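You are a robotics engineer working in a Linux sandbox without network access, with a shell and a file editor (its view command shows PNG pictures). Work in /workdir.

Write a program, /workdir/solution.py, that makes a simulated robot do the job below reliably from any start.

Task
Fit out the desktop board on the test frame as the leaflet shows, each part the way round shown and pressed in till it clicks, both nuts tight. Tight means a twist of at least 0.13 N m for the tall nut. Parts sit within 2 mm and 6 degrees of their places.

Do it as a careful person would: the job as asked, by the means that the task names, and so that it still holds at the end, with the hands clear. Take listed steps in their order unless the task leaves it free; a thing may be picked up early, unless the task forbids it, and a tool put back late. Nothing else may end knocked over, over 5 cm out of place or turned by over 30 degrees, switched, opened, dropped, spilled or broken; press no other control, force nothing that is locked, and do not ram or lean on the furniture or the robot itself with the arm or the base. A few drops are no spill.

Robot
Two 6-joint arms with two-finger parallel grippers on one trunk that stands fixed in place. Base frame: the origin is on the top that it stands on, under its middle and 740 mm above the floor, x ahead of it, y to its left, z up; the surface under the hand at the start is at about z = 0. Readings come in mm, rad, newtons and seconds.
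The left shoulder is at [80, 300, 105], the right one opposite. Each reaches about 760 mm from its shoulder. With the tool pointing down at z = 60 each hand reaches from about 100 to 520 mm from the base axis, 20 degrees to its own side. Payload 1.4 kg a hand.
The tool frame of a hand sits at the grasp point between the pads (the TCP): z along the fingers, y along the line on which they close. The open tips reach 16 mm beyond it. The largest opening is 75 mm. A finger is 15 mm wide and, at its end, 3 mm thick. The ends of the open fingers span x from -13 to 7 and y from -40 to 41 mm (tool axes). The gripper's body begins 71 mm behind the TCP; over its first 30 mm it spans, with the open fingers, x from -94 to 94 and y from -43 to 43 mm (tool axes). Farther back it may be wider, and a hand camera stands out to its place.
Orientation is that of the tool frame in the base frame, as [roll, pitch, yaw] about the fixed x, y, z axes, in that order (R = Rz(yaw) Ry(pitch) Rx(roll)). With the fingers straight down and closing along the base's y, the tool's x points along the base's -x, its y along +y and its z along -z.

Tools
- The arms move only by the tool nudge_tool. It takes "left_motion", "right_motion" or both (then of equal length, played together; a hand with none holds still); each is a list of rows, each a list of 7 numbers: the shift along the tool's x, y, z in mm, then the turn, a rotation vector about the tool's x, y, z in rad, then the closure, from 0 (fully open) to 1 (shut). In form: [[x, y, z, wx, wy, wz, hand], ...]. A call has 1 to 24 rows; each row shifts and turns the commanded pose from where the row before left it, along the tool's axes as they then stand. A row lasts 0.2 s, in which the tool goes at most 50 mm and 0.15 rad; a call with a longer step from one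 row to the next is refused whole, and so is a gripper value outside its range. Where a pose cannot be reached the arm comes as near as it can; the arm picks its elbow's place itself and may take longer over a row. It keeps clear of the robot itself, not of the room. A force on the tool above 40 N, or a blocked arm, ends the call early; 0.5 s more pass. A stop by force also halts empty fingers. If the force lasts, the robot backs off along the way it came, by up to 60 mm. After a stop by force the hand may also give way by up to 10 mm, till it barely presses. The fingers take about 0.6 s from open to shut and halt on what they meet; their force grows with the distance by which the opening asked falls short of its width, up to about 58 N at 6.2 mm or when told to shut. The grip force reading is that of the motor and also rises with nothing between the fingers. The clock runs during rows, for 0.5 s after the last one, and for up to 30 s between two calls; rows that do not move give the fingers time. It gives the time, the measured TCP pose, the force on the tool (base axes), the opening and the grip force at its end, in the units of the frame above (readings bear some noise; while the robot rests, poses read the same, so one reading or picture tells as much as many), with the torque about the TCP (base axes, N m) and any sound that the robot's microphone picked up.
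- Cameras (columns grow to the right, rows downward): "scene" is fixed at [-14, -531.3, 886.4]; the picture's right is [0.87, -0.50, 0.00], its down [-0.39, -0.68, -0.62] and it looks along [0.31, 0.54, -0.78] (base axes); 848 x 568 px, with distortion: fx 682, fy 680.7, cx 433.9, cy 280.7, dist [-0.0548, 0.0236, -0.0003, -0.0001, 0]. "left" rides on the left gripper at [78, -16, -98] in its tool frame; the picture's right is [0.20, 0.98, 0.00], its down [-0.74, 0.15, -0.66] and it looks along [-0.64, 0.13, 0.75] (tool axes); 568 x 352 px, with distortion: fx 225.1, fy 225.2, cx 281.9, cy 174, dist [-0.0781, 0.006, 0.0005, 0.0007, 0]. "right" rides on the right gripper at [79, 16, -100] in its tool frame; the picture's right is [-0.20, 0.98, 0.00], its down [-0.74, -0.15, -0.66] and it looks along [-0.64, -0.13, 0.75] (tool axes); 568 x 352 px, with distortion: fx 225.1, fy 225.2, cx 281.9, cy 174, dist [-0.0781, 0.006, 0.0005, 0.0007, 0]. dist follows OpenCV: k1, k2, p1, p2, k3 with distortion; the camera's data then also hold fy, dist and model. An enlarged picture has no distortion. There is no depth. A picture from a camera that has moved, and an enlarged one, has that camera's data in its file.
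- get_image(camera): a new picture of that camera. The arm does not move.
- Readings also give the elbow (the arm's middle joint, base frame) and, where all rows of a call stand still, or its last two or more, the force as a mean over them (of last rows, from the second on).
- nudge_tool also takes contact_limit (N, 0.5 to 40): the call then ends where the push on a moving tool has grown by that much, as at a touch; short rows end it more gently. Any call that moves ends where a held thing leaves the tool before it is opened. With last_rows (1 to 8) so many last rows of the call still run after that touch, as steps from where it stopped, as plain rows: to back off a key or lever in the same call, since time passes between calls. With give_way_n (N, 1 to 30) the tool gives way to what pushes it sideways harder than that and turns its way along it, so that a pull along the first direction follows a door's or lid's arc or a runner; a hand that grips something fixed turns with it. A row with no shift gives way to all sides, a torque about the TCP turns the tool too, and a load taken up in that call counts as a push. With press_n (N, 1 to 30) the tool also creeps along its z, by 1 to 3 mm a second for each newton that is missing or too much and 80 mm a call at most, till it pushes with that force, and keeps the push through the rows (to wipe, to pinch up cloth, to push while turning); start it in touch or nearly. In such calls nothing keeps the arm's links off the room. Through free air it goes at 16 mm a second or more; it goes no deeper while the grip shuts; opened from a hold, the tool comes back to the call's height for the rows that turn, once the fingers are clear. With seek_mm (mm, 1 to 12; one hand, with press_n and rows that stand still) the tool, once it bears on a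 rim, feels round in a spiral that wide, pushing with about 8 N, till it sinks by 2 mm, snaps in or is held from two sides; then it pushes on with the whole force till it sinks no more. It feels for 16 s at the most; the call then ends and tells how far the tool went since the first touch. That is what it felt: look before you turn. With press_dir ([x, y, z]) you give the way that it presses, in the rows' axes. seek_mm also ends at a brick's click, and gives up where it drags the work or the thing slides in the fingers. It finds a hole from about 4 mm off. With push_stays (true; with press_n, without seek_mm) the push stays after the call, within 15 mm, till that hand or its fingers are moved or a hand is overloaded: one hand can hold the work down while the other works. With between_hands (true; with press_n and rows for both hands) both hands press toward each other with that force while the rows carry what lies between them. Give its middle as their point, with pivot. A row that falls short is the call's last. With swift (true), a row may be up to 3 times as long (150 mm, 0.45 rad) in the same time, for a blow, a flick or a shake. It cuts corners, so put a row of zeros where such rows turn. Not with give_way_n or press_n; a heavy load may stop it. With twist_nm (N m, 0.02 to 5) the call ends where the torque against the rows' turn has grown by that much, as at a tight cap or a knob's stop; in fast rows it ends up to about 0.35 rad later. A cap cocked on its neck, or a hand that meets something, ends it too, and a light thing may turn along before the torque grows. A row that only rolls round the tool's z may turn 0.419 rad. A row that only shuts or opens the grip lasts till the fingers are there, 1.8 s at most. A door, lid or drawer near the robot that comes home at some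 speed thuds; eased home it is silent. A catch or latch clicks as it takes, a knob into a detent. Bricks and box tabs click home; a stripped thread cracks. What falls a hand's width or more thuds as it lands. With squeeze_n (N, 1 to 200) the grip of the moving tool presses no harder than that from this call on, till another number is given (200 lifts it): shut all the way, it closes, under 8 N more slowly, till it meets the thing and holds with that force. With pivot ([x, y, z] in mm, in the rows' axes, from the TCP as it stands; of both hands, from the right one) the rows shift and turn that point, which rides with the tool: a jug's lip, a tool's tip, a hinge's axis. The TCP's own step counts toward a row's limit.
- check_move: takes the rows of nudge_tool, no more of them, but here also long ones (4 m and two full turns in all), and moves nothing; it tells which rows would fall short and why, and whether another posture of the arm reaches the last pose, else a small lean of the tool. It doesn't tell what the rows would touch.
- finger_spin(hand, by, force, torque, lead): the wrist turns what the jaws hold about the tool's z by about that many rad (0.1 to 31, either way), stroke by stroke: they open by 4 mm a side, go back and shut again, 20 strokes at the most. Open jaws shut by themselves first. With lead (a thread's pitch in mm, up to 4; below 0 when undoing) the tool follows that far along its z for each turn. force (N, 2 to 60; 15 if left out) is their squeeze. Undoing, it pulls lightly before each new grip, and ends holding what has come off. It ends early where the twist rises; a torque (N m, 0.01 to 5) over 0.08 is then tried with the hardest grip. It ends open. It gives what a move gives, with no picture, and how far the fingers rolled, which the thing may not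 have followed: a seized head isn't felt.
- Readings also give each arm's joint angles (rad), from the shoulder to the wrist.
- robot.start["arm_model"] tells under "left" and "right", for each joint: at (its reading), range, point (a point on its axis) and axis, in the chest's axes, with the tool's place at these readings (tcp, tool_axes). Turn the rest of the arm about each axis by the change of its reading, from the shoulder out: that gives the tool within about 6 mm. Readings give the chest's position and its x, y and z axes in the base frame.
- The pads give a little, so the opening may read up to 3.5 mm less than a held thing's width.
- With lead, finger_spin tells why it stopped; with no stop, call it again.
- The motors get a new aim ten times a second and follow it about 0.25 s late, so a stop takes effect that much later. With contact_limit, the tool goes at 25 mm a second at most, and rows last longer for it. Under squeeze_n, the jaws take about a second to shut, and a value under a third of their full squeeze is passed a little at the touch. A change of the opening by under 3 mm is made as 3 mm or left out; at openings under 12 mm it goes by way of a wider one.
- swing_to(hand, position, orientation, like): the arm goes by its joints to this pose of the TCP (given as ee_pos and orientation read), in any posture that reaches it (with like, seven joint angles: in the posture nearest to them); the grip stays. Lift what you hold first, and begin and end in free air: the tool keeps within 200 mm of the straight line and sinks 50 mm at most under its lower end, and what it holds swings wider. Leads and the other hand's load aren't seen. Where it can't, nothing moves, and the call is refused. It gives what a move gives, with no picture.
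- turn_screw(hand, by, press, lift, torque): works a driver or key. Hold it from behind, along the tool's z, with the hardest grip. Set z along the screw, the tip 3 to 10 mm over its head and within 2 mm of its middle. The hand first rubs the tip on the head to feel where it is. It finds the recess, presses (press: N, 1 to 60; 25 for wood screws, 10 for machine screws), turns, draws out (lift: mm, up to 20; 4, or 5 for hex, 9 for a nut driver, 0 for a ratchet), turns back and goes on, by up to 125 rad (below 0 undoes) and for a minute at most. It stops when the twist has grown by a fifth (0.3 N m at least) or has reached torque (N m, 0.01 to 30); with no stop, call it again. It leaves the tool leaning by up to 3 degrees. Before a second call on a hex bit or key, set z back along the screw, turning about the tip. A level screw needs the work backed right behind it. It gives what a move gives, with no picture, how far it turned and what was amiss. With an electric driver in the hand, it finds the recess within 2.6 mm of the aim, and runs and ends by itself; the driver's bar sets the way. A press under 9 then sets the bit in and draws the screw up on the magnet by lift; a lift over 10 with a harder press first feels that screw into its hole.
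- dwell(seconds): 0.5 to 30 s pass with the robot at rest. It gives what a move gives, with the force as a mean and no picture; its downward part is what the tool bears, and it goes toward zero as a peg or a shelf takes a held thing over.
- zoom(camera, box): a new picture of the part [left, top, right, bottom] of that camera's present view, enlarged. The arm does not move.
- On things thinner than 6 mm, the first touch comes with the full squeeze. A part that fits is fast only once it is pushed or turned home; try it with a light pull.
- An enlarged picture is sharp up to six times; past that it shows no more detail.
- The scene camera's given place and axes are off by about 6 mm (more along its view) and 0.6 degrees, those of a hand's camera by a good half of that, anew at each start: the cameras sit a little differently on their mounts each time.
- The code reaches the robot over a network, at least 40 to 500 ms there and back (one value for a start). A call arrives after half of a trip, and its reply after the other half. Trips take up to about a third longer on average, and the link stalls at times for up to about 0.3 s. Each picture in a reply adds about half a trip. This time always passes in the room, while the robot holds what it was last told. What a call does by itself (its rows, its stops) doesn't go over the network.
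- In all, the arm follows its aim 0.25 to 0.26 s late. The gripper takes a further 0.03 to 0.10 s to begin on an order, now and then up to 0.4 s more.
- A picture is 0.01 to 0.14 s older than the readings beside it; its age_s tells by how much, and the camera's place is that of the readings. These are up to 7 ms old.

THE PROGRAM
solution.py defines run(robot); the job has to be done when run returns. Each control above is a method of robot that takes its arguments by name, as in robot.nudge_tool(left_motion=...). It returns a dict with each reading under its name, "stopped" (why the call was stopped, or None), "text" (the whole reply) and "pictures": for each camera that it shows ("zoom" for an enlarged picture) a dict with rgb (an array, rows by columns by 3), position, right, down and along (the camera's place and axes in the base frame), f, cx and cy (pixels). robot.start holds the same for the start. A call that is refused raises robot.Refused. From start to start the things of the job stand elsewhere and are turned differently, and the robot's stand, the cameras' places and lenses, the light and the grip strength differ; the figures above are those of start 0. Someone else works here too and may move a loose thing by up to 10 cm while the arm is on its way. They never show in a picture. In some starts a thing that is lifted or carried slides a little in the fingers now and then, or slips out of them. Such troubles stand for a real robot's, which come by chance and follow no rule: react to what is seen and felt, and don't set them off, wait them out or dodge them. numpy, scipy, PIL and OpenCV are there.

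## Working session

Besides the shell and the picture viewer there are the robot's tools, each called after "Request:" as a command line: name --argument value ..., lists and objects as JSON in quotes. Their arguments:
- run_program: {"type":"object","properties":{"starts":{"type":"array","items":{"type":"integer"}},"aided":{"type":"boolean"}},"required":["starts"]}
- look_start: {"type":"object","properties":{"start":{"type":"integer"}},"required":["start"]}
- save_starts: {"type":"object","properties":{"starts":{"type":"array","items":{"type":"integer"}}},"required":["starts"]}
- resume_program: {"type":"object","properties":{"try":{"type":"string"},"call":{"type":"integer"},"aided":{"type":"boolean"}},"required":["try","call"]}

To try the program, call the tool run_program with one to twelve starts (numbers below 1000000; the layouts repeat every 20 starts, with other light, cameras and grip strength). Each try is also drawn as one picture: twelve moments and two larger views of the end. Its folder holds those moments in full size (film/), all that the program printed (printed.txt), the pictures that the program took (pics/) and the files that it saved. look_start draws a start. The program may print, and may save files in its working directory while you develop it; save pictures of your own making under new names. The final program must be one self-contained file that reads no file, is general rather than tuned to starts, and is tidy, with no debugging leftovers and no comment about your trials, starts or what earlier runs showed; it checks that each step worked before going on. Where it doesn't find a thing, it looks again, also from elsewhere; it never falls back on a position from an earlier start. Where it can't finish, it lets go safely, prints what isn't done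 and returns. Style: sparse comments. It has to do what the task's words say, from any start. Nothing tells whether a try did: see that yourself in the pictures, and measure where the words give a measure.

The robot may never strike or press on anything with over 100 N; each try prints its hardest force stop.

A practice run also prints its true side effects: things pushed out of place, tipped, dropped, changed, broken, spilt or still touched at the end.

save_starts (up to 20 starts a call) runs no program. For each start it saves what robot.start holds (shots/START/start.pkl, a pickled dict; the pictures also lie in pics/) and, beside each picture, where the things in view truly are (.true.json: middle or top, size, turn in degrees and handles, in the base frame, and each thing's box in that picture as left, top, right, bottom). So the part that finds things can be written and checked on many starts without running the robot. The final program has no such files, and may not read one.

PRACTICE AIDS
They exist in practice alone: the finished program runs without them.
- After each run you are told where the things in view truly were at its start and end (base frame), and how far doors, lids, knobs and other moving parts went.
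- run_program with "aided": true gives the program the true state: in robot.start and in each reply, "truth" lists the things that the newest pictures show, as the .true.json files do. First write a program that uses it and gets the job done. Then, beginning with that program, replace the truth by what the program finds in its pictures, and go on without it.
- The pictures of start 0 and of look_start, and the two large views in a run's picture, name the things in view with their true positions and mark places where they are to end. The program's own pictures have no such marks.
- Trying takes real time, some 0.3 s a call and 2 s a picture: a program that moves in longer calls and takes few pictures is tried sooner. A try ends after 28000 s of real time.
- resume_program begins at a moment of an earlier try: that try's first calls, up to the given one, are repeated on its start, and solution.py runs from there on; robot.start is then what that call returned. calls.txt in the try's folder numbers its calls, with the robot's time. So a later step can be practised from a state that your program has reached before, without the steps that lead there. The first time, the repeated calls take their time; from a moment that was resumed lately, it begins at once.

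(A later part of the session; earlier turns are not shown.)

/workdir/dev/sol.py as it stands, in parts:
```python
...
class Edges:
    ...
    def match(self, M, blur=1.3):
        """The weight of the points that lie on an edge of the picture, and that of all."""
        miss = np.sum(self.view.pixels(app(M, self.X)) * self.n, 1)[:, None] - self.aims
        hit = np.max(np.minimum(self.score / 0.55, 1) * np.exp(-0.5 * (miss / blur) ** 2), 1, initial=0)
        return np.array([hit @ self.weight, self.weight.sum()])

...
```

Request:
run_program --starts '[2,3,5,6,7,8,9,11,16,19]'

```text
start 2: the program ran to its end; ended at 2122 s after 1180 calls; force stops 0; side effects: none; picture: runs/024_start2/film.png
truly, at the start (base frame, mm): desktop processor middle [260.0, 75.0, 18.0], turned -90.0 degrees; finned cooler middle [448.0, 117.0, 25.0], turned 152.0 degrees; tall nut middle [229.0, 280.0, 13.0], turned 157.0 degrees; tall nut middle [199.0, 205.0, 12.0], turned -168.0 degrees; cooler fan middle [440.0, 215.0, 16.0], turned -90.0 degrees; red memory stick middle [370.0, 150.0, 24.0], turned -90.0 degrees; red memory stick middle [320.0, 150.0, 24.0], turned -90.0 degrees; graphics card middle [252.0, -286.0, 16.0], turned -179.0 degrees; red test card middle [413.0, -350.0, 36.0], turned -90.0 degrees; power module middle [202.0, -447.0, 13.0], turned 180.0 degrees; beeper middle [452.0, -382.0, 14.0], turned 36.0 degrees; yellow boot stick middle [285.0, -415.0, 32.0], turned -90.0 degrees; rumpled work t-shirt middle [592.0, -307.0, 44.0], its own corners (two of the hem, then the upper outer ends) [[498.0, -315.0, 3.0], [602.0, -289.0, 2.0], [511.0, -436.0, 12.0], [523.0, -248.0, 1.0]], the middle of its top edge [702.0, -339.0,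 5.0], 12% lying open; test frame middle [355.0, -100.0, 29.0], turned -90.0 degrees; green work board middle [345.0, -100.0, 11.0], turned -90.0 degrees; desktop leaflet middle [631.0, 71.0, 133.0], turned -91.0 degrees
truly, at the end (base frame, mm): desktop processor middle [363.0, -119.0, 36.0], turned -90.0 degrees; finned cooler middle [364.0, -120.0, 55.0], turned 90.0 degrees; tall nut middle [363.0, -79.0, 63.0], turned -72.0 degrees; cooler fan middle [364.0, -120.0, 76.0], turned 180.0 degrees; red memory stick middle [310.0, -125.0, 48.0], turned -90.0 degrees; red memory stick middle [285.0, -125.0, 48.0], turned -90.0 degrees; graphics card middle [362.0, -42.0, 66.0], turned -90.0 degrees; red test card middle [391.0, -12.0, 60.0], turned -90.0 degrees; power module middle [350.0, -349.0, 14.0], turned -2.0 degrees; beeper middle [452.0, -383.0, 14.0], turned 36.0 degrees; yellow boot stick middle [423.0, -139.0, 57.0], turned 89.0 degrees; folded work t-shirt middle [394.0, -689.0, 29.0], turned -89.0 degrees; folded work t-shirt middle [411.0, -684.0, 9.0], turned -91.0 degrees; rumpled work t-shirt middle [592.0, -307.0, 44.0], its own corners (two of the hem, then the upper outer ends) [[498.0, -315.0, 3.0], [602.0, -289.0, 2.0], [511.0, -436.0, 12.0], [523.0, -248.0, 1.0]], the middle of its top edge [702.0, -339.0, 5.0], 12% lying open; test frame middle [355.0, -101.0, 29.0], turned -90.0 degrees; green work board middle [345.0, -101.0, 11.0], turned -90.0 degrees
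calls 1180 t 2122 cpu 284 undone ['memo', 'powe', 'beep']

start 3: the program ran to its end; ended at 2287 s after 1414 calls; force stops 0; side effects: none; picture: runs/024_start3/film.png
truly, at the start (base frame, mm): desktop processor middle [260.0, 275.0, 18.0], turned -90.0 degrees; finned cooler middle [420.0, 296.0, 25.0], turned 87.0 degrees; tall nut middle [312.0, 501.0, 7.0], turned -47.0 degrees; tall nut middle [192.0, 244.0, 7.0], turned 166.0 degrees; cooler fan middle [467.0, 447.0, 16.0], turned 92.0 degrees; red memory stick middle [370.0, 350.0, 24.0], turned -90.0 degrees; red memory stick middle [320.0, 350.0, 24.0], turned -90.0 degrees; graphics card middle [221.0, -97.0, 15.0], turned -85.0 degrees; red test card middle [413.0, -150.0, 36.0], turned -90.0 degrees; power module middle [205.0, -200.0, 14.0], turned 173.0 degrees; beeper middle [197.0, 75.0, 10.0], turned -149.0 degrees; yellow boot stick middle [285.0, -215.0, 32.0], turned -90.0 degrees; desktop leaflet middle [614.0, 296.0, 133.0], turned -90.0 degrees; folded work t-shirt middle [394.0, -489.0, 29.0], turned -89.0 degrees; folded work t-shirt middle [411.0, -484.0, 9.0], turned -91.0 degrees; test frame middle [355.0, 100.0, 29.0], turned -90.0 degrees
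truly, at the end (base frame, mm): desktop processor middle [226.0, 327.0, 10.0], turned -1.0 degrees; finned cooler middle [363.0, 83.0, 55.0], turned 90.0 degrees; tall nut middle [363.0, 43.0, 63.0], turned 76.0 degrees; tall nut middle [363.0, 123.0, 63.0], turned -15.0 degrees; cooler fan middle [363.0, 83.0, 75.0], turned -90.0 degrees; red memory stick middle [309.0, 77.0, 49.0], turned -90.0 degrees; red memory stick middle [284.0, 77.0, 48.0], turned -90.0 degrees; graphics card middle [362.0, 160.0, 66.0], turned -90.0 degrees; red test card middle [391.0, 190.0, 60.0], turned -90.0 degrees; power module middle [385.0, 11.0, 51.0], turned -90.0 degrees; beeper middle [423.0, 126.0, 44.0], turned 91.0 degrees; yellow boot stick middle [423.0, 63.0, 57.0], turned -91.0 degrees; folded work t-shirt middle [394.0, -489.0, 29.0], turned -89.0 degrees; folded work t-shirt middle [411.0, -484.0, 9.0], turned -91.0 degrees; desktop leaflet middle [614.0, 296.0, 133.0], turned -90.0 degrees; test frame middle [355.0, 101.0, 29.0], turned -90.0 degrees
calls 1414 t 2287 cpu 348 undone ['proc']

start 5: the program ran to its end; ended at 2735 s after 1494 calls; force stops 0; side effects: none; picture: runs/024_start5/film.png
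truly, at the start (base frame, mm): desktop processor middle [260.0, 225.0, 18.0], turned -90.0 degrees; finned cooler middle [440.0, 250.0, 25.0], turned -90.0 degrees; tall nut middle [302.0, 409.0, 15.0], turned 76.0 degrees; tall nut middle [204.0, 223.0, 13.0], turned 131.0 degrees; cooler fan middle [454.0, 400.0, 16.0], turned -124.0 degrees; red memory stick middle [370.0, 300.0, 24.0], turned -90.0 degrees; red memory stick middle [320.0, 300.0, 24.0], turned -90.0 degrees; graphics card middle [217.0, -65.0, 16.0], turned 82.0 degrees; red test card middle [413.0, -200.0, 36.0], turned -90.0 degrees; power module middle [292.0, -108.0, 14.0], turned -18.0 degrees; beeper middle [191.0, 24.0, 6.0], turned -165.0 degrees; yellow boot stick middle [285.0, -265.0, 32.0], turned -90.0 degrees; desktop leaflet middle [627.0, 196.0, 133.0], turned -87.0 degrees; rumpled work t-shirt middle [592.0, -157.0, 44.0], its own corners (two of the hem, then the upper outer ends) [[498.0, -165.0, 3.0], [602.0, -139.0, 2.0], [511.0, -286.0, 12.0], [523.0, -98.0, 1.0]], the middle of its top edge [702.0, -189.0, 5.0], 12% lying open; folded work t-shirt middle [394.0, -539.0, 29.0], turned -89.0 degrees; folded work t-shirt middle [411.0, -534.0, 9.0], turned -91.0 degrees
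truly, at the end (base frame, mm): desktop processor middle [223.0, -203.0, 10.0], turned -59.0 degrees; finned cooler middle [364.0, 32.0, 55.0], turned 90.0 degrees; tall nut middle [363.0, -8.0, 63.0], turned -43.0 degrees; tall nut middle [363.0, 72.0, 63.0], turned -155.0 degrees; cooler fan middle [364.0, 32.0, 75.0], turned 90.0 degrees; red memory stick middle [309.0, 26.0, 48.0], turned -90.0 degrees; red memory stick middle [284.0, 26.0, 48.0], turned -90.0 degrees; graphics card middle [362.0, 110.0, 66.0], turned -90.0 degrees; red test card middle [391.0, 139.0, 60.0], turned -90.0 degrees; power module middle [448.0, 263.0, 14.0], turned -2.0 degrees; beeper middle [423.0, 75.0, 44.0], turned 90.0 degrees; yellow boot stick middle [423.0, 12.0, 57.0], turned 90.0 degrees; folded work t-shirt middle [394.0, -539.0, 29.0], turned -89.0 degrees; folded work t-shirt middle [411.0, -534.0, 9.0], turned -91.0 degrees; desktop leaflet middle [627.0, 196.0, 133.0], turned -87.0 degrees; rumpled work t-shirt middle [592.0, -157.0, 44.0], its own corners (two of the hem, then the upper outer ends) [[498.0, -165.0, 3.0], [602.0, -139.0, 2.0], [511.0, -286.0, 12.0], [523.0, -98.0, 1.0]], the middle of its top edge [702.0, -189.0, 5.0], 12% lying open
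calls 1492 t 2735 cpu 303 undone ['proc', 'powe']

start 6: the program ran to its end; ended at 2143 s after 1267 calls; force stops 0; side effects: none; picture: runs/024_start6/film.png
truly, at the start (base frame, mm): desktop processor middle [260.0, 75.0, 18.0], turned -90.0 degrees; finned cooler middle [456.0, 120.0, 25.0], turned 51.0 degrees; tall nut middle [223.0, -44.0, 15.0], turned -129.0 degrees; tall nut middle [232.0, 277.0, 14.0], turned 91.0 degrees; cooler fan middle [457.0, 246.0, 16.0], turned -180.0 degrees; red memory stick middle [370.0, 150.0, 24.0], turned -90.0 degrees; red memory stick middle [320.0, 150.0, 24.0], turned -90.0 degrees; graphics card middle [294.0, -296.0, 15.0], turned 1.0 degrees; red test card middle [413.0, -350.0, 36.0], turned -90.0 degrees; power module middle [217.0, -415.0, 14.0], turned 148.0 degrees; beeper middle [223.0, -491.0, 6.0], turned 28.0 degrees; yellow boot stick middle [285.0, -415.0, 32.0], turned -90.0 degrees; rumpled work t-shirt middle [592.0, -307.0, 44.0], its own corners (two of the hem, then the upper outer ends) [[498.0, -315.0, 3.0], [602.0, -289.0, 2.0], [511.0, -436.0, 12.0], [523.0, -248.0, 1.0]], the middle of its top edge [702.0, -339.0, 5.0], 12% lying open; test frame middle [355.0, -100.0, 29.0], turned -90.0 degrees; green work board middle [345.0, -100.0, 11.0], turned -90.0 degrees; desktop leaflet middle [632.0, 71.0, 133.0], turned -92.0 degrees
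truly, at the end (base frame, mm): desktop processor middle [363.0, -119.0, 36.0], turned -90.0 degrees; finned cooler middle [363.0, -118.0, 55.0], turned -89.0 degrees; tall nut middle [263.0, 131.0, 15.0], turned -47.0 degrees; tall nut middle [363.0, -79.0, 63.0], turned -27.0 degrees; cooler fan middle [444.0, 130.0, 16.0], turned -60.0 degrees; red memory stick middle [310.0, -125.0, 48.0], turned -90.0 degrees; red memory stick middle [284.0, -125.0, 48.0], turned -90.0 degrees; graphics card middle [362.0, -42.0, 66.0], turned -90.0 degrees; red test card middle [391.0, -12.0, 60.0], turned -90.0 degrees; power module middle [385.0, -191.0, 51.0], turned -90.0 degrees; beeper middle [423.0, -76.0, 44.0], turned -89.0 degrees; yellow boot stick middle [423.0, -139.0, 57.0], turned 90.0 degrees; folded work t-shirt middle [394.0, -689.0, 29.0], turned -89.0 degrees; folded work t-shirt middle [411.0, -684.0, 9.0], turned -91.0 degrees; rumpled work t-shirt middle [592.0, -307.0, 44.0], its own corners (two of the hem, then the upper outer ends) [[498.0, -315.0, 3.0], [602.0, -289.0, 2.0], [511.0, -436.0, 12.0], [523.0, -248.0, 1.0]], the middle of its top edge [702.0, -339.0, 5.0], 12% lying open; test frame middle [355.0, -101.0, 29.0], turned -90.0 degrees
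calls 1267 t 2143 cpu 280 undone ['nut', 'fan']

start 7: the program ran to its end; ended at 2354 s after 1334 calls; force stops 1, the hardest at 42 N; side effects: none; picture: runs/024_start7/film.png
truly, at the start (base frame, mm): desktop processor middle [260.0, 125.0, 18.0], turned -90.0 degrees; finned cooler middle [440.0, 150.0, 25.0], turned -90.0 degrees; tall nut middle [224.0, 305.0, 15.0], turned -8.0 degrees; tall nut middle [383.0, 314.0, 15.0], turned 15.0 degrees; cooler fan middle [440.0, 253.0, 16.0], turned 139.0 degrees; red memory stick middle [370.0, 200.0, 24.0], turned -90.0 degrees; red memory stick middle [320.0, 200.0, 24.0], turned -90.0 degrees; graphics card middle [379.0, -398.0, 17.0], turned 71.0 degrees; red test card middle [413.0, -300.0, 36.0], turned -90.0 degrees; power module middle [225.0, -209.0, 14.0], turned 51.0 degrees; beeper middle [403.0, -206.0, 14.0], turned -48.0 degrees; yellow boot stick middle [285.0, -365.0, 32.0], turned -90.0 degrees; rumpled work t-shirt middle [592.0, -257.0, 44.0], its own corners (two of the hem, then the upper outer ends) [[498.0, -265.0, 3.0], [602.0, -239.0, 2.0], [511.0, -386.0, 12.0], [523.0, -198.0, 1.0]], the middle of its top edge [702.0, -289.0, 5.0], 12% lying open; test frame middle [355.0, -50.0, 29.0], turned -90.0 degrees; green work board middle [345.0, -50.0, 11.0], turned -90.0 degrees; desktop leaflet middle [621.0, 86.0, 133.0], turned -91.0 degrees
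truly, at the end (base frame, mm): desktop processor middle [363.0, -68.0, 36.0], turned -90.0 degrees; finned cooler middle [363.0, -69.0, 55.0], turned -90.0 degrees; tall nut middle [363.0, -29.0, 63.0], turned -161.0 degrees; cooler fan middle [363.0, -69.0, 76.0], turned 0.0 degrees; red memory stick middle [309.0, -75.0, 48.0], turned -90.0 degrees; red memory stick middle [285.0, -75.0, 48.0], turned -90.0 degrees; graphics card middle [361.0, 9.0, 66.0], turned -90.0 degrees; red test card middle [391.0, 38.0, 60.0], turned -90.0 degrees; power module middle [385.0, -141.0, 52.0], turned -89.0 degrees; beeper middle [423.0, -25.0, 44.0], turned 91.0 degrees; yellow boot stick middle [423.0, -88.0, 57.0], turned 89.0 degrees; folded work t-shirt middle [394.0, -639.0, 29.0], turned -89.0 degrees; folded work t-shirt middle [411.0, -634.0, 9.0], turned -91.0 degrees; rumpled work t-shirt middle [592.0, -257.0, 44.0], its own corners (two of the hem, then the upper outer ends) [[498.0, -265.0, 3.0], [602.0, -239.0, 2.0], [512.0, -387.0, 12.0], [523.0, -198.0, 1.0]], the middle of its top edge [702.0, -289.0, 5.0], 12% lying open; test frame middle [355.0, -51.0, 29.0], turned -90.0 degrees
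calls 1334 t 2354 cpu 283 undone []

start 8: the program ran to its end; ended at 1580 s after 1072 calls; force stops 0; side effects: none; picture: runs/024_start8/film.png
truly, at the start (base frame, mm): desktop processor middle [260.0, 75.0, 18.0], turned -90.0 degrees; finned cooler middle [440.0, 100.0, 25.0], turned -90.0 degrees; tall nut middle [219.0, -18.0, 15.0], turned 106.0 degrees; tall nut middle [301.0, 297.0, 7.0], turned 118.0 degrees; cooler fan middle [440.0, 215.0, 16.0], turned -90.0 degrees; red memory stick middle [370.0, 150.0, 24.0], turned -90.0 degrees; red memory stick middle [320.0, 150.0, 24.0], turned -90.0 degrees; graphics card middle [258.0, -304.0, 18.0], turned 2.0 degrees; red test card middle [413.0, -350.0, 36.0], turned -90.0 degrees; power module middle [199.0, -345.0, 13.0], turned -180.0 degrees; beeper middle [186.0, -108.0, 12.0], turned 178.0 degrees; yellow boot stick middle [285.0, -415.0, 32.0], turned -90.0 degrees; rumpled work t-shirt middle [592.0, -307.0, 44.0], its own corners (two of the hem, then the upper outer ends) [[498.0, -315.0, 3.0], [602.0, -289.0, 2.0], [511.0, -436.0, 12.0], [523.0, -248.0, 1.0]], the middle of its top edge [702.0, -339.0, 5.0], 12% lying open; test frame middle [355.0, -100.0, 29.0], turned -90.0 degrees; green work board middle [345.0, -100.0, 11.0], turned -90.0 degrees; desktop leaflet middle [620.0, 44.0, 133.0], turned -88.0 degrees
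truly, at the end (base frame, mm): desktop processor middle [363.0, -118.0, 36.0], turned -90.0 degrees; finned cooler middle [364.0, -119.0, 55.0], turned -90.0 degrees; tall nut middle [363.0, -158.0, 63.0], turned -33.0 degrees; tall nut middle [363.0, -78.0, 63.0], turned 141.0 degrees; cooler fan middle [364.0, -119.0, 76.0], turned -90.0 degrees; red memory stick middle [309.0, -124.0, 48.0], turned -90.0 degrees; red memory stick middle [284.0, -124.0, 48.0], turned -90.0 degrees; graphics card middle [362.0, -40.0, 66.0], turned -90.0 degrees; red test card middle [391.0, -11.0, 60.0], turned -90.0 degrees; beeper middle [423.0, -75.0, 44.0], turned 92.0 degrees; yellow boot stick middle [423.0, -138.0, 57.0], turned -90.0 degrees; folded work t-shirt middle [394.0, -689.0, 29.0], turned -89.0 degrees; folded work t-shirt middle [411.0, -684.0, 9.0], turned -91.0 degrees; rumpled work t-shirt middle [592.0, -307.0, 44.0], its own corners (two of the hem, then the upper outer ends) [[498.0, -315.0, 3.0], [602.0, -289.0, 2.0], [511.0, -436.0, 12.0], [523.0, -248.0, 1.0]], the middle of its top edge [702.0, -339.0, 5.0], 12% lying open; test frame middle [355.0, -100.0, 29.0], turned -90.0 degrees; green work board middle [345.0, -100.0, 11.0], turned -90.0 degrees
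calls 1072 t 1580 cpu 220 undone []

start 9: the program ran to its end; ended at 2294 s after 1185 calls; force stops 1, the hardest at 40 N; side effects: none; picture: runs/024_start9/film.png
truly, at the start (base frame, mm): desktop processor middle [260.0, 75.0, 18.0], turned -90.0 degrees; finned cooler middle [440.0, 100.0, 25.0], turned -90.0 degrees; tall nut middle [354.0, 289.0, 12.0], turned 90.0 degrees; tall nut middle [202.0, 150.0, 12.0], turned -136.0 degrees; cooler fan middle [440.0, 215.0, 16.0], turned -90.0 degrees; red memory stick middle [370.0, 150.0, 24.0], turned -90.0 degrees; red memory stick middle [320.0, 150.0, 24.0], turned -90.0 degrees; graphics card middle [235.0, -325.0, 15.0], turned -58.0 degrees; red test card middle [413.0, -350.0, 36.0], turned -90.0 degrees; power module middle [371.0, -386.0, 14.0], turned -72.0 degrees; beeper middle [473.0, -446.0, 14.0], turned 17.0 degrees; yellow boot stick middle [285.0, -415.0, 32.0], turned -90.0 degrees; rumpled work t-shirt middle [592.0, -307.0, 44.0], its own corners (two of the hem, then the upper outer ends) [[498.0, -315.0, 3.0], [602.0, -289.0, 2.0], [511.0, -436.0, 12.0], [523.0, -248.0, 1.0]], the middle of its top edge [702.0, -339.0, 5.0], 12% lying open; test frame middle [355.0, -100.0, 29.0], turned -90.0 degrees; green work board middle [345.0, -100.0, 11.0], turned -90.0 degrees; desktop leaflet middle [601.0, 49.0, 133.0], turned -90.0 degrees
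truly, at the end (base frame, mm): desktop processor middle [363.0, -118.0, 36.0], turned -90.0 degrees; finned cooler middle [364.0, -119.0, 55.0], turned -90.0 degrees; tall nut middle [363.0, -79.0, 63.0], turned -74.0 degrees; tall nut middle [363.0, -159.0, 63.0], turned -169.0 degrees; cooler fan middle [364.0, -119.0, 76.0], turned 90.0 degrees; red memory stick middle [310.0, -125.0, 48.0], turned -90.0 degrees; red memory stick middle [284.0, -125.0, 48.0], turned -90.0 degrees; graphics card middle [362.0, -41.0, 66.0], turned -90.0 degrees; red test card middle [391.0, -12.0, 60.0], turned -90.0 degrees; power module middle [385.0, -191.0, 51.0], turned -90.0 degrees; beeper middle [423.0, -76.0, 44.0], turned -90.0 degrees; yellow boot stick middle [423.0, -139.0, 57.0], turned -90.0 degrees; folded work t-shirt middle [394.0, -689.0, 29.0], turned -89.0 degrees; folded work t-shirt middle [411.0, -684.0, 9.0], turned -91.0 degrees; rumpled work t-shirt middle [592.0, -307.0, 44.0], its own corners (two of the hem, then the upper outer ends) [[498.0, -315.0, 3.0], [602.0, -289.0, 2.0], [511.0, -436.0, 12.0], [523.0, -248.0, 1.0]], the middle of its top edge [702.0, -339.0, 5.0], 12% lying open; test frame middle [355.0, -101.0, 29.0], turned -90.0 degrees
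calls 1185 t 2294 cpu 279 undone []

start 11: the program ran to its end; ended at 2173 s after 1355 calls; force stops 1, the hardest at 40 N; side effects: none; picture: runs/024_start11/film.png
truly, at the start (base frame, mm): desktop processor middle [260.0, 75.0, 18.0], turned -90.0 degrees; finned cooler middle [440.0, 100.0, 25.0], turned -90.0 degrees; tall nut middle [202.0, -54.0, 12.0], turned 168.0 degrees; tall nut middle [237.0, 299.0, 7.0], turned 56.0 degrees; cooler fan middle [419.0, 194.0, 16.0], turned 66.0 degrees; red memory stick middle [370.0, 150.0, 24.0], turned -90.0 degrees; red memory stick middle [320.0, 150.0, 24.0], turned -90.0 degrees; graphics card middle [413.0, -330.0, 19.0], turned -73.0 degrees; red test card middle [425.0, -382.0, 14.0], turned -90.0 degrees; power module middle [206.0, -445.0, 14.0], turned 168.0 degrees; beeper middle [335.0, -391.0, 14.0], turned -52.0 degrees; yellow boot stick middle [285.0, -415.0, 32.0], turned -90.0 degrees; rumpled work t-shirt middle [592.0, -307.0, 44.0], its own corners (two of the hem, then the upper outer ends) [[498.0, -315.0, 3.0], [602.0, -289.0, 2.0], [511.0, -436.0, 12.0], [523.0, -248.0, 1.0]], the middle of its top edge [702.0, -339.0, 5.0], 12% lying open; test frame middle [355.0, -100.0, 29.0], turned -90.0 degrees; green work board middle [345.0, -100.0, 11.0], turned -90.0 degrees; desktop leaflet middle [623.0, 29.0, 133.0], turned -87.0 degrees
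truly, at the end (base frame, mm): finned cooler middle [364.0, -119.0, 55.0], turned -90.0 degrees; tall nut middle [363.0, -78.0, 63.0], turned 168.0 degrees; cooler fan middle [364.0, -119.0, 76.0], turned 0.0 degrees; red memory stick middle [309.0, -124.0, 48.0], turned -90.0 degrees; red memory stick middle [284.0, -124.0, 48.0], turned -90.0 degrees; graphics card middle [362.0, -41.0, 66.0], turned -90.0 degrees; red test card middle [391.0, -11.0, 60.0], turned -90.0 degrees; power module middle [385.0, -190.0, 51.0], turned -90.0 degrees; beeper middle [423.0, -75.0, 44.0], turned 89.0 degrees; yellow boot stick middle [423.0, -138.0, 57.0], turned 90.0 degrees; folded work t-shirt middle [394.0, -689.0, 29.0], turned -89.0 degrees; folded work t-shirt middle [411.0, -684.0, 9.0], turned -91.0 degrees; rumpled work t-shirt middle [592.0, -307.0, 44.0], its own corners (two of the hem, then the upper outer ends) [[498.0, -315.0, 3.0], [602.0, -289.0, 2.0], [511.0, -436.0, 12.0], [523.0, -248.0, 1.0]], the middle of its top edge [702.0, -339.0, 5.0], 12% lying open; test frame middle [355.0, -100.0, 29.0], turned -90.0 degrees; green work board middle [345.0, -100.0, 11.0], turned -90.0 degrees
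calls 1354 t 2172 cpu 359 undone []

start 16: the program ran to its end; ended at 1749 s after 1158 calls; force stops 0; side effects: none; picture: runs/024_start16/film.png
truly, at the start (base frame, mm): desktop processor middle [210.0, 125.0, 18.0], turned -90.0 degrees; finned cooler middle [390.0, 150.0, 25.0], turned -90.0 degrees; tall nut middle [150.0, 325.0, 12.0], turned 155.0 degrees; cooler fan middle [381.0, 298.0, 16.0], turned 97.0 degrees; red memory stick middle [320.0, 200.0, 24.0], turned -90.0 degrees; red memory stick middle [270.0, 200.0, 24.0], turned -90.0 degrees; graphics card middle [219.0, -221.0, 14.0], turned 159.0 degrees; red test card middle [363.0, -300.0, 36.0], turned -90.0 degrees; power module middle [321.0, -335.0, 14.0], turned 89.0 degrees; beeper middle [144.0, -21.0, 6.0], turned -60.0 degrees; yellow boot stick middle [235.0, -365.0, 32.0], turned -90.0 degrees; rumpled work t-shirt middle [542.0, -257.0, 44.0], its own corners (two of the hem, then the upper outer ends) [[448.0, -265.0, 3.0], [552.0, -239.0, 2.0], [461.0, -386.0, 12.0], [473.0, -198.0, 1.0]], the middle of its top edge [652.0, -289.0, 5.0], 12% lying open; desktop leaflet middle [575.0, 193.0, 133.0], turned -87.0 degrees; test frame middle [305.0, -50.0, 29.0], turned -90.0 degrees; green work board middle [295.0, -50.0, 11.0], turned -90.0 degrees; folded work t-shirt middle [361.0, -634.0, 9.0], turned -91.0 degrees
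truly, at the end (base frame, mm): finned cooler middle [313.0, -70.0, 55.0], turned -90.0 degrees; tall nut middle [313.0, -29.0, 63.0], turned 28.0 degrees; tall nut middle [312.0, -109.0, 63.0], turned -168.0 degrees; cooler fan middle [313.0, -70.0, 76.0], turned 90.0 degrees; red memory stick middle [234.0, -75.0, 49.0], turned -90.0 degrees; red memory stick middle [259.0, -75.0, 48.0], turned -90.0 degrees; graphics card middle [311.0, 9.0, 66.0], turned -90.0 degrees; red test card middle [341.0, 38.0, 60.0], turned -91.0 degrees; power module middle [334.0, -141.0, 52.0], turned -90.0 degrees; beeper middle [373.0, -26.0, 44.0], turned -90.0 degrees; yellow boot stick middle [372.0, -89.0, 57.0], turned 90.0 degrees; folded work t-shirt middle [344.0, -639.0, 29.0], turned -89.0 degrees; folded work t-shirt middle [361.0, -634.0, 9.0], turned -91.0 degrees; rumpled work t-shirt middle [542.0, -257.0, 44.0], its own corners (two of the hem, then the upper outer ends) [[448.0, -265.0, 3.0], [552.0, -239.0, 2.0], [461.0, -386.0, 12.0], [473.0, -198.0, 1.0]], the middle of its top edge [652.0, -289.0, 5.0], 12% lying open; desktop leaflet middle [575.0, 193.0, 133.0], turned -87.0 degrees; test frame middle [305.0, -51.0, 29.0], turned -90.0 degrees
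calls 1158 t 1749 cpu 278 undone []

start 19: the program ran to its end; ended at 2321 s after 1368 calls; force stops 0; side effects: none; picture: runs/024_start19/film.png
truly, at the start (base frame, mm): desktop processor middle [260.0, 175.0, 18.0], turned -90.0 degrees; finned cooler middle [455.0, 207.0, 25.0], turned -173.0 degrees; tall nut middle [275.0, 396.0, 7.0], turned -45.0 degrees; tall nut middle [330.0, 386.0, 12.0], turned 67.0 degrees; cooler fan middle [440.0, 315.0, 16.0], turned -90.0 degrees; red memory stick middle [370.0, 250.0, 24.0], turned -90.0 degrees; red memory stick middle [320.0, 250.0, 24.0], turned -90.0 degrees; graphics card middle [278.0, -173.0, 20.0], turned -69.0 degrees; red test card middle [413.0, -250.0, 36.0], turned -90.0 degrees; power module middle [453.0, -301.0, 27.0], turned -118.0 degrees; yellow boot stick middle [285.0, -315.0, 32.0], turned -90.0 degrees; rumpled work t-shirt middle [592.0, -207.0, 44.0], its own corners (two of the hem, then the upper outer ends) [[498.0, -215.0, 3.0], [602.0, -189.0, 2.0], [511.0, -336.0, 12.0], [523.0, -148.0, 1.0]], the middle of its top edge [702.0, -239.0, 5.0], 12% lying open; desktop leaflet middle [636.0, 221.0, 133.0], turned -90.0 degrees; folded work t-shirt middle [394.0, -589.0, 29.0], turned -89.0 degrees; folded work t-shirt middle [411.0, -584.0, 9.0], turned -91.0 degrees; test frame middle [355.0, 0.0, 29.0], turned -90.0 degrees
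truly, at the end (base frame, mm): finned cooler middle [363.0, -17.0, 55.0], turned 91.0 degrees; tall nut middle [344.0, -231.0, 30.0], turned 112.0 degrees; tall nut middle [363.0, 23.0, 63.0], turned -96.0 degrees; red memory stick middle [309.0, -24.0, 48.0], turned -90.0 degrees; red memory stick middle [284.0, -24.0, 48.0], turned -90.0 degrees; graphics card middle [241.0, -230.0, 25.0], turned -89.0 degrees; red test card middle [391.0, 89.0, 60.0], turned -90.0 degrees; power module middle [385.0, -90.0, 51.0], turned -90.0 degrees; yellow boot stick middle [423.0, -37.0, 57.0], turned 89.0 degrees; folded work t-shirt middle [394.0, -589.0, 29.0], turned -89.0 degrees; folded work t-shirt middle [411.0, -584.0, 9.0], turned -91.0 degrees; desktop leaflet middle [636.0, 221.0, 133.0], turned -90.0 degrees; rumpled work t-shirt middle [592.0, -207.0, 44.0], its own corners (two of the hem, then the upper outer ends) [[498.0, -215.0, 3.0], [602.0, -189.0, 2.0], [511.0, -336.0, 12.0], [523.0, -148.0, 1.0]], the middle of its top edge [702.0, -239.0, 5.0], 12% lying open
calls 1368 t 2320 cpu 507 undone ['nut', 'beep', 'grap']
```

```bash
cd /workdir; cat > dev/br.py <<'EOF'
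import sys,glob,re
for d in sorted(glob.glob(f'/workdir/runs/{sys.argv[1]}*'),key=lambda d:int(d.split('start')[1].split('_')[0])):
    out=[]
    for l in open(d+'/brief.txt'):
        l=l.strip()
        m=re.match(r'\[(\d+)\] > (.*)',l)
        if m: n0=int(m[1]); name=m[2]; continue
        m=re.match(r'\[(\d+)\] ok .* ([\d.-]+) ([\d.-]+) ([\d.-]+) k(\d+) (\d+)s',l)
        if m: out.append(f'{name[:3]}{int(m[1])-n0}'+(f'({m[2]} {m[3]} {m[4]})' if float(m[2])>1.3 or abs(float(m[3]))>1.2 else '')+('' if int(m[5])==(0 if name in('processor','cooler','nut') else 1) else f'k{m[5]}')); continue
        l=re.sub(r'\] [a-z ]+: (the )?','] ',l); out.append('\n  '+l[:130]+' |' )
    print('==',d.split('/')[-1],' '.join(out))
EOF
python3 dev/br.py 024
```

```text
== 024_start2 pro48 coo55 nut170 nut166 fan69 
  [579] fingers do not shut on the memory stick | 
  [594] fingers do not shut on the memory stick | 
  [666] memory stick is not in its socket | 
  [706] memory stick is not in its socket | 
  [707] FAILED the memory stick could not be fitted | 
  [797] memory stick is not in its socket | 
  [839] memory stick is not in its socket | 
  [878] memory stick is not in its socket | mem181 
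  [906] no free way for the left arm | 
  [909] no free way for the left arm | 
  [912] no free way for the left arm | 
  [915] no free way for the left arm | 
  [915] FAILED the power module could not be fitted | boo51 
  [979] beeper is not where it was | 
  [987] beeper is not where it was | 
  [995] beeper is not where it was | 
  [1003] beeper is not where it was | 
  [1004] FAILED the beeper could not be fitted | 
  [1047] no free way for the left arm | 
  [1098] graphics card does not line up with its socket | gra127(1.5 -0.6 1.6) tes44(1.5 0.1 1.1) 
  [1180] Not done: memory stick, power module, beeper. |
== 024_start3 
  [168] processor has to be gripped anew | 
  [172] no hand can pick the processor up | 
  [176] no hand can pick the processor up | 
  [180] no hand can pick the processor up | 
  [180] FAILED the processor could not be fitted | coo49 
  [272] an arm is in the way | nut196 
  [556] an arm is in the way | 
  [564] an arm is in the way | nut318 fan50 mem83(1.1 2.1 0.4) 
  [919] memory stick is not seen at its socket | mem165 pow70 boo70 bee81 gra61 tes87 
  [1414] Not done: processor. |
== 024_start5 
  [164] processor has to be gripped anew | 
  [192] no hand can pick the processor up | 
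  [196] no hand can pick the processor up | 
  [200] no hand can pick the processor up | 
  [200] FAILED the processor could not be fitted | coo45 
  [310] nudge_tool was refused: row 1 steps farther than a row can; nothing moved | 
  [370] nudge_tool was refused: row 1 steps farther than a row can; nothing moved | nut197 
  [461] no hand can pick the nut up | nut193 fan40 mem95 mem83(0.4 1.9 1.1) 
  [872] no free way for the right arm | 
  [875] no free way for the right arm | 
  [878] no free way for the right arm | 
  [881] no free way for the right arm | 
  [881] FAILED the power module could not be fitted | 
  [934] boot stick has shifted in the fingers | 
  [994] boot stick has shifted in the fingers | 
  [1083] boot stick has to be gripped anew | boo288 
  [1244] right arm cannot go straight there | bee171 gra62 tes82 
  [1492] Not done: processor, power module. |
== 024_start6 pro58 coo55 
  [189] no free way for the right arm | 
  [192] no free way for the right arm | 
  [195] no free way for the right arm | 
  [198] no free way for the right arm | 
  [198] FAILED the nut could not be fitted | nut179 
  [506] fan does not enter its socket | 
  [596] fan does not enter its socket | 
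  [686] fan does not enter its socket | 
  [776] fan does not enter its socket | 
  [776] FAILED the fan could not be fitted | mem87(2.1 -0.0 3.6) mem83(1.9 -0.3 2.9) pow79 boo40 bee76 
  [1175] no free way for the right arm | gra63 tes54 
  [1267] Not done: nut, fan. |
== 024_start7 
  [110] processor has shifted in the fingers | 
  [173] processor has slipped out of the fingers | pro170 coo50 nut181 nut168 fan75 
  [739] memory stick is not in its socket | mem80(1.6 0.6 2.8) mem119(2.0 0.0 5.6) pow106 boo45 bee150 gra81 tes49(1.5 0.0 1.1) 
  [1334] The board is fitted out. |
== 024_start8 pro78 coo40 nut181 nut148 fan75 
  [664] memory stick is not in its socket | mem94 mem63 
  [767] right arm fell short | pow71 boo56 bee70 gra65 tes69(1.6 0.0 1.3) 
  [1072] The board is fitted out. |
== 024_start9 pro38 coo55 
  [170] no free way for the right arm | 
  [173] no free way for the right arm | nut163 nut146 fan102 mem139(1.5 -0.5 2.1) mem93(1.8 0.0 3.1) pow84 boo45 
  [979] an arm is in the way | bee107 gra91 tes59(1.5 -0.2 1.0) 
  [1185] The board is fitted out. |
== 024_start11 pro48 coo81 
  [281] nudge_tool was refused: row 1 steps farther than a row can; nothing moved | nut208 nut259 fan55 
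  [722] fingers do not shut on the memory stick | mem167(1.6 0.4 0.6) mem93 pow80 boo58 bee98 gra73 tes72 
  [1354] The board is fitted out. |
== 024_start16 pro48 coo50 nut178 
  [343] an arm is in the way | 
  [359] nut has slipped out of the fingers | nut196 fan46 
  [661] memory stick is not in its socket | mem110 mem88(1.7 0.0 1.7) 
  [810] power module has shifted in the fingers | pow124 boo44 
  [977] beeper is not seen in the hand | bee109 gra66 tes38(1.5 -0.3 1.3) 
  [1158] The board is fitted out. |
== 024_start19 
  [64] an arm is in the way | pro90 coo55 
  [236] an arm is in the way | 
  [244] an arm is in the way | 
  [273] an arm is in the way | 
  [281] an arm is in the way | 
  [281] FAILED the nut could not be fitted | nut154 fan69 mem101 mem88(1.9 0.4 2.8) pow59 boo60 
  [936] beeper is not to be found | 
  [1039] beeper is not to be found | 
  [1141] beeper is not to be found | 
  [1244] beeper is not to be found | 
  [1244] FAILED the beeper could not be fitted | 
  [1281] graphics card has shifted in the fingers | 
  [1310] no free way for the left arm | 
  [1311] no free way for the left arm | 
  [1312] no free way for the left arm | 
  [1312] FAILED the graphics card could not be fitted | 
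  [1316] an arm is in the way | 
  [1319] an arm is in the way | 
  [1322] an arm is in the way | tes51 
  [1368] Not done: nut, beeper, graphics card. |
```

```bash
cd /workdir; echo == 2; python3 dev/lg.py 024_start2 888 915 | cut -c1-220; echo == 6; python3 dev/lg.py 024_start6 172 200 | cut -c1-220; echo == 5; python3 dev/lg.py 024_start5 855 881 | cut -c1-220; echo == 19; python3 dev/lg.py 024_start19 1244 1325 | cut -c1-220
```

```text
== 2

889 e0.70 a0.73 c0.52 seat(-0.1 -0.2 0.6 -0.1 3.4 0.2)
889 ## ok memory stick 0.3 0.7 3.4 k1
889 ## > power module
894 inspect power module e0.86 c0.74 t0.86 at (-175.1 -351.8 -23.9) z (0.93 0.19 0.30)
894 plan power module 4.4 ['r tip(0 2 25) z(0.0 0.9 -0.5) w46', 'l tip(19 0 13) z(0.7 0.0 0.7) w11', 'r tip(0 0 20) z(0.0 0.0 -1.0) w10.6']
894 -- grasp power module | r jaws 61.8 | e0.94 a0.89 c0.7 | e0.94 a0.91 c0.7 | r jaws 45.6 G10 | r jaws 45.0 G52 | e0.98 c0.8
904 plan power module 3.7 ['r tip(0 3 25) z(-0.0 0.9 -0.5) w46', 'l tip(19 0 13) z(0.7 0.0 0.7) w11', 'r tip(0 0 20) z(0.0 0.0 -1.0) w10.6']
904 -- hand_over power module | l jaws 22.8
906 ## power module: no free way for the left arm
906 -- withdraw  | e0.98 c0.7
907 plan power module 3.7 ['r tip(0 3 25) z(-0.0 0.9 -0.5) w46', 'l tip(19 0 13) z(0.7 0.0 0.7) w11', 'r tip(0 0 20) z(0.0 0.0 -1.0) w10.6']
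907 -- hand_over power module | l jaws 22.8
909 ## power module: no free way for the left arm
909 -- withdraw  | e0.98 c0.7
910 plan power module 3.7 ['r tip(0 3 25) z(-0.0 0.9 -0.5) w46', 'l tip(19 0 13) z(0.7 0.0 0.7) w11', 'r tip(0 0 20) z(0.0 0.0 -1.0) w10.6']
910 -- hand_over power module | l jaws 22.8
912 ## power module: no free way for the left arm
912 -- withdraw  | e0.98 c0.8
913 plan power module 3.7 ['r tip(0 3 25) z(-0.0 0.9 -0.5) w46', 'l tip(19 0 13) z(0.7 0.0 0.7) w11', 'r tip(0 0 20) z(0.0 0.0 -1.0) w10.6']
913 -- hand_over power module | l jaws 22.8
915 ## power module: no free way for the left arm
915 -- withdraw 
915 ## FAILED the power module could not be fitted
915 -- withdraw  | -- lay_down power module
915 plan power module 4.2 ['r tip(0 2 25) z(0.0 0.9 -0.5) w46', 'l tip(19 0 13) z(0.7 0.0 0.7) w11', 'r tip(0 0 20) z(0.0 0.0 -1.0) w10.6']
== 6

172 e0.79 a0.87 c0.64 seat(0.3 -0.5 0.1 0.1 -0.0 0.5)
172 ## ok cooler 1.0 0.1 0.1 k0 | ## > nut
177 inspect nut e0.73 c0.59 t0.73 at (-118.5 37.5 -17.5) z (-0.61 0.79 0.10)
177 plan nut 2.8 ['l tip(3 -1 12) z(0.8 -0.5 -0.3) w11', 'r tip(0 0 31) z(0.0 0.0 -1.0) w17.8']
177 -- grasp nut | l jaws 27.0 | e0.85 a0.75 c0.6 | e0.84 a0.74 c0.5 | l jaws 8.5 G54 | e0.90 c0.6
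187 plan nut 1.8 ['l tip(2 -1 12) z(0.8 -0.5 -0.3) w11', 'r tip(0 0 31) z(0.0 0.0 -1.0) w17.8']
187 -- hand_over nut | r jaws 29.2
189 ## nut: no free way for the right arm
189 -- withdraw  | e0.90 c0.6
190 plan nut 1.8 ['l tip(2 -1 12) z(0.8 -0.5 -0.3) w11', 'r tip(0 0 31) z(0.0 0.0 -1.0) w17.8']
190 -- hand_over nut | r jaws 29.2
192 ## nut: no free way for the right arm
192 -- withdraw  | e0.89 c0.6
193 plan nut 1.8 ['l tip(2 -1 12) z(0.8 -0.5 -0.3) w11', 'r tip(0 0 31) z(0.0 0.0 -1.0) w17.8']
193 -- hand_over nut | r jaws 29.2
195 ## nut: no free way for the right arm
195 -- withdraw  | e0.90 c0.6
196 plan nut 1.8 ['l tip(2 -1 12) z(0.8 -0.5 -0.3) w11', 'r tip(0 0 31) z(0.0 0.0 -1.0) w17.8']
196 -- hand_over nut | r jaws 29.2
198 ## nut: no free way for the right arm
198 -- withdraw 
198 ## FAILED the nut could not be fitted
198 -- withdraw  | -- lay_down nut
198 plan nut 2.6 ['l tip(3 -2 13) z(0.9 -0.5 0.0) w11', 'r tip(0 0 31) z(0.0 0.0 -1.0) w17.8']
200 -- let_go nut
== 5

859 inspect power module e0.87 c0.68 t0.87 at (-46.1 -164.6 -15.9) z (-0.93 0.37 -0.01)
859 plan power module 2.9 ['l tip(0 2 8) z(0.0 1.0 -0.3) w52', 'r tip(2 0 20) z(0.3 0.0 -1.0) w10.6']
859 -- grasp power module | l jaws 68.4 | e0.76 a0.92 c0.6 | e0.80 a0.86 c0.6 | l jaws 51.4 G11 | l jaws 51.0 G58 | e0.85 c0.7
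870 plan power module 1.9 ['l tip(-0 4 8) z(0.0 1.0 -0.3) w52', 'r tip(2 0 20) z(0.3 0.0 -1.0) w10.6']
870 -- hand_over power module | r jaws 22.9
872 ## power module: no free way for the right arm
872 -- withdraw  | e0.74 c0.7
873 plan power module 1.9 ['l tip(-0 4 8) z(-0.0 1.0 -0.3) w52', 'r tip(2 0 20) z(0.3 0.0 -1.0) w10.6']
873 -- hand_over power module | r jaws 22.9
875 ## power module: no free way for the right arm
875 -- withdraw  | e0.73 c0.7
876 plan power module 1.9 ['l tip(-0 4 8) z(-0.0 1.0 -0.3) w52', 'r tip(2 0 20) z(0.3 0.0 -1.0) w10.6']
876 -- hand_over power module | r jaws 22.9
878 ## power module: no free way for the right arm
878 -- withdraw  | e0.73 c0.7
879 plan power module 1.9 ['l tip(-0 4 8) z(-0.0 1.0 -0.3) w52', 'r tip(2 0 20) z(0.3 0.0 -1.0) w10.6']
879 -- hand_over power module | r jaws 22.9
881 ## power module: no free way for the right arm
881 -- withdraw 
881 ## FAILED the power module could not be fitted
881 -- withdraw  | -- lay_down power module
881 plan power module 2.5 ['l tip(0 4 8) z(0.0 1.0 -0.3) w52', 'r tip(2 0 20) z(0.3 0.0 -1.0) w10.6']
== 19

1244 inspect beeper e0.45 c0.41 t0.38 at (-117.4 -214.1 -8.5) z (-0.24 -0.18 -0.95)
1244 ## beeper: the beeper is not to be found
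1244 -- withdraw 
1244 ## FAILED the beeper could not be fitted
1244 -- withdraw  | ## > graphics card
1249 inspect graphics card e0.84 c0.45 t0.75 at (-83.8 -140.6 -3.9) z (0.21 -0.98 0.06)
1249 plan graphics card 4.1 ['l tip(-26 -6 30) z(0.3 -1.0 0.0) w60', 'r tip(2 -5 41) z(0.3 0.0 -1.0) w11.5']
1249 -- grasp graphics card | l jaws 74.7 | e0.90 a0.85 c0.6 | e0.91 a0.87 c0.5 | l jaws 60.0 G8 | l jaws 59.4 G57 | e0.93 c0.5
1260 plan graphics card 2.8 ['l tip(-25 -8 30) z(0.3 -1.0 -0.0) w60', 'r tip(2 -5 41) z(0.3 0.0 -1.0) w11.5']
1260 -- hand_over graphics card | r jaws 24.9 | e0.81 c0.6 | e0.83 c0.7 | r jaws 11.1 G60 | l jaws 73.2 | e0.75 c0.5
1273 plan graphics card -0.0 ['r tip(2 -5 40) z(0.3 -0.0 -1.0) w11.5']
1273 -- hover graphics card
1276 e0.82 a0.00 c0.61 seat(-0.6 -0.5 29.5 -0.1 0.4 0.0)
1281 e0.83 a0.74 c0.65 seat(-1.3 -1.5 27.8 0.2 0.7 0.1)
1281 ## graphics card: the graphics card has shifted in the fingers
1281 -- withdraw 
1282 e0.84 a0.00 c0.60 seat(-1.3 -1.7 27.8 0.1 0.7 0.1)
1282 plan graphics card 4.6 ['r tip(1 -5 40) z(0.3 0.0 -1.0) w11.5', 'l tip(-10 -5 29) z(-0.3 0.0 1.0) w11.5', 'r tip(4 -5 42) z(0.5 0.0 -0.9) w11.5']
1282 -- hand_over graphics card | l jaws 23.1 | e0.61 c0.4 | e0.65 c0.4 | l jaws 11.7 G60 | r jaws 25.2 | e0.56 c0.4
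1296 plan graphics card 2.7 ['l tip(-12 -6 29) z(-0.2 -0.0 1.0) w11.5', 'r tip(4 -5 42) z(0.5 0.0 -0.9) w11.5']
1296 -- hand_over graphics card | r jaws 25.2 | e0.72 c0.5 | e0.70 c0.5 | r jaws 11.1 G60 | l jaws 25.2 | e0.64 c0.6
1310 plan graphics card 0.1 ['r tip(4 -5 41) z(0.5 -0.0 -0.9) w11.5']
1310 -- hover graphics card
1310 ## graphics card: no free way for the left arm
1310 -- withdraw  | e0.66 c0.6
1311 plan graphics card 0.1 ['r tip(4 -5 41) z(0.5 -0.0 -0.9) w11.5']
1311 -- hover graphics card
1311 ## graphics card: no free way for the left arm
1311 -- withdraw  | e0.66 c0.6
1312 plan graphics card 0.1 ['r tip(4 -5 41) z(0.5 -0.0 -0.9) w11.5']
1312 -- hover graphics card
1312 ## graphics card: no free way for the left arm
1312 -- withdraw 
1312 ## FAILED the graphics card could not be fitted
1312 -- withdraw  | -- lay_down graphics card
1312 plan graphics card 2.3 ['r tip(4 -5 42) z(0.5 0.0 -0.9) w11.5']
1314 ## > test card | e0.61 c0.4 | -- lay_down graphics card
1315 plan graphics card 2.3 ['r tip(4 -5 42) z(0.5 0.0 -0.9) w11.5']
1316 ## test card: an arm is in the way
1316 -- withdraw  | e0.61 c0.4 | -- lay_down graphics card
1318 plan graphics card 2.3 ['r tip(4 -5 42) z(0.5 0.0 -0.9) w11.5']
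1319 ## test card: an arm is in the way
1319 -- withdraw  | e0.62 c0.4 | -- lay_down graphics card
1321 plan graphics card 2.3 ['r tip(4 -5 42) z(0.5 0.0 -0.9) w11.5']
1322 ## test card: an arm is in the way
1322 -- withdraw  | e0.66 c0.4 | -- lay_down graphics card
1324 plan graphics card 2.3 ['r tip(4 -5 42) z(0.5 0.0 -0.9) w11.5']
```

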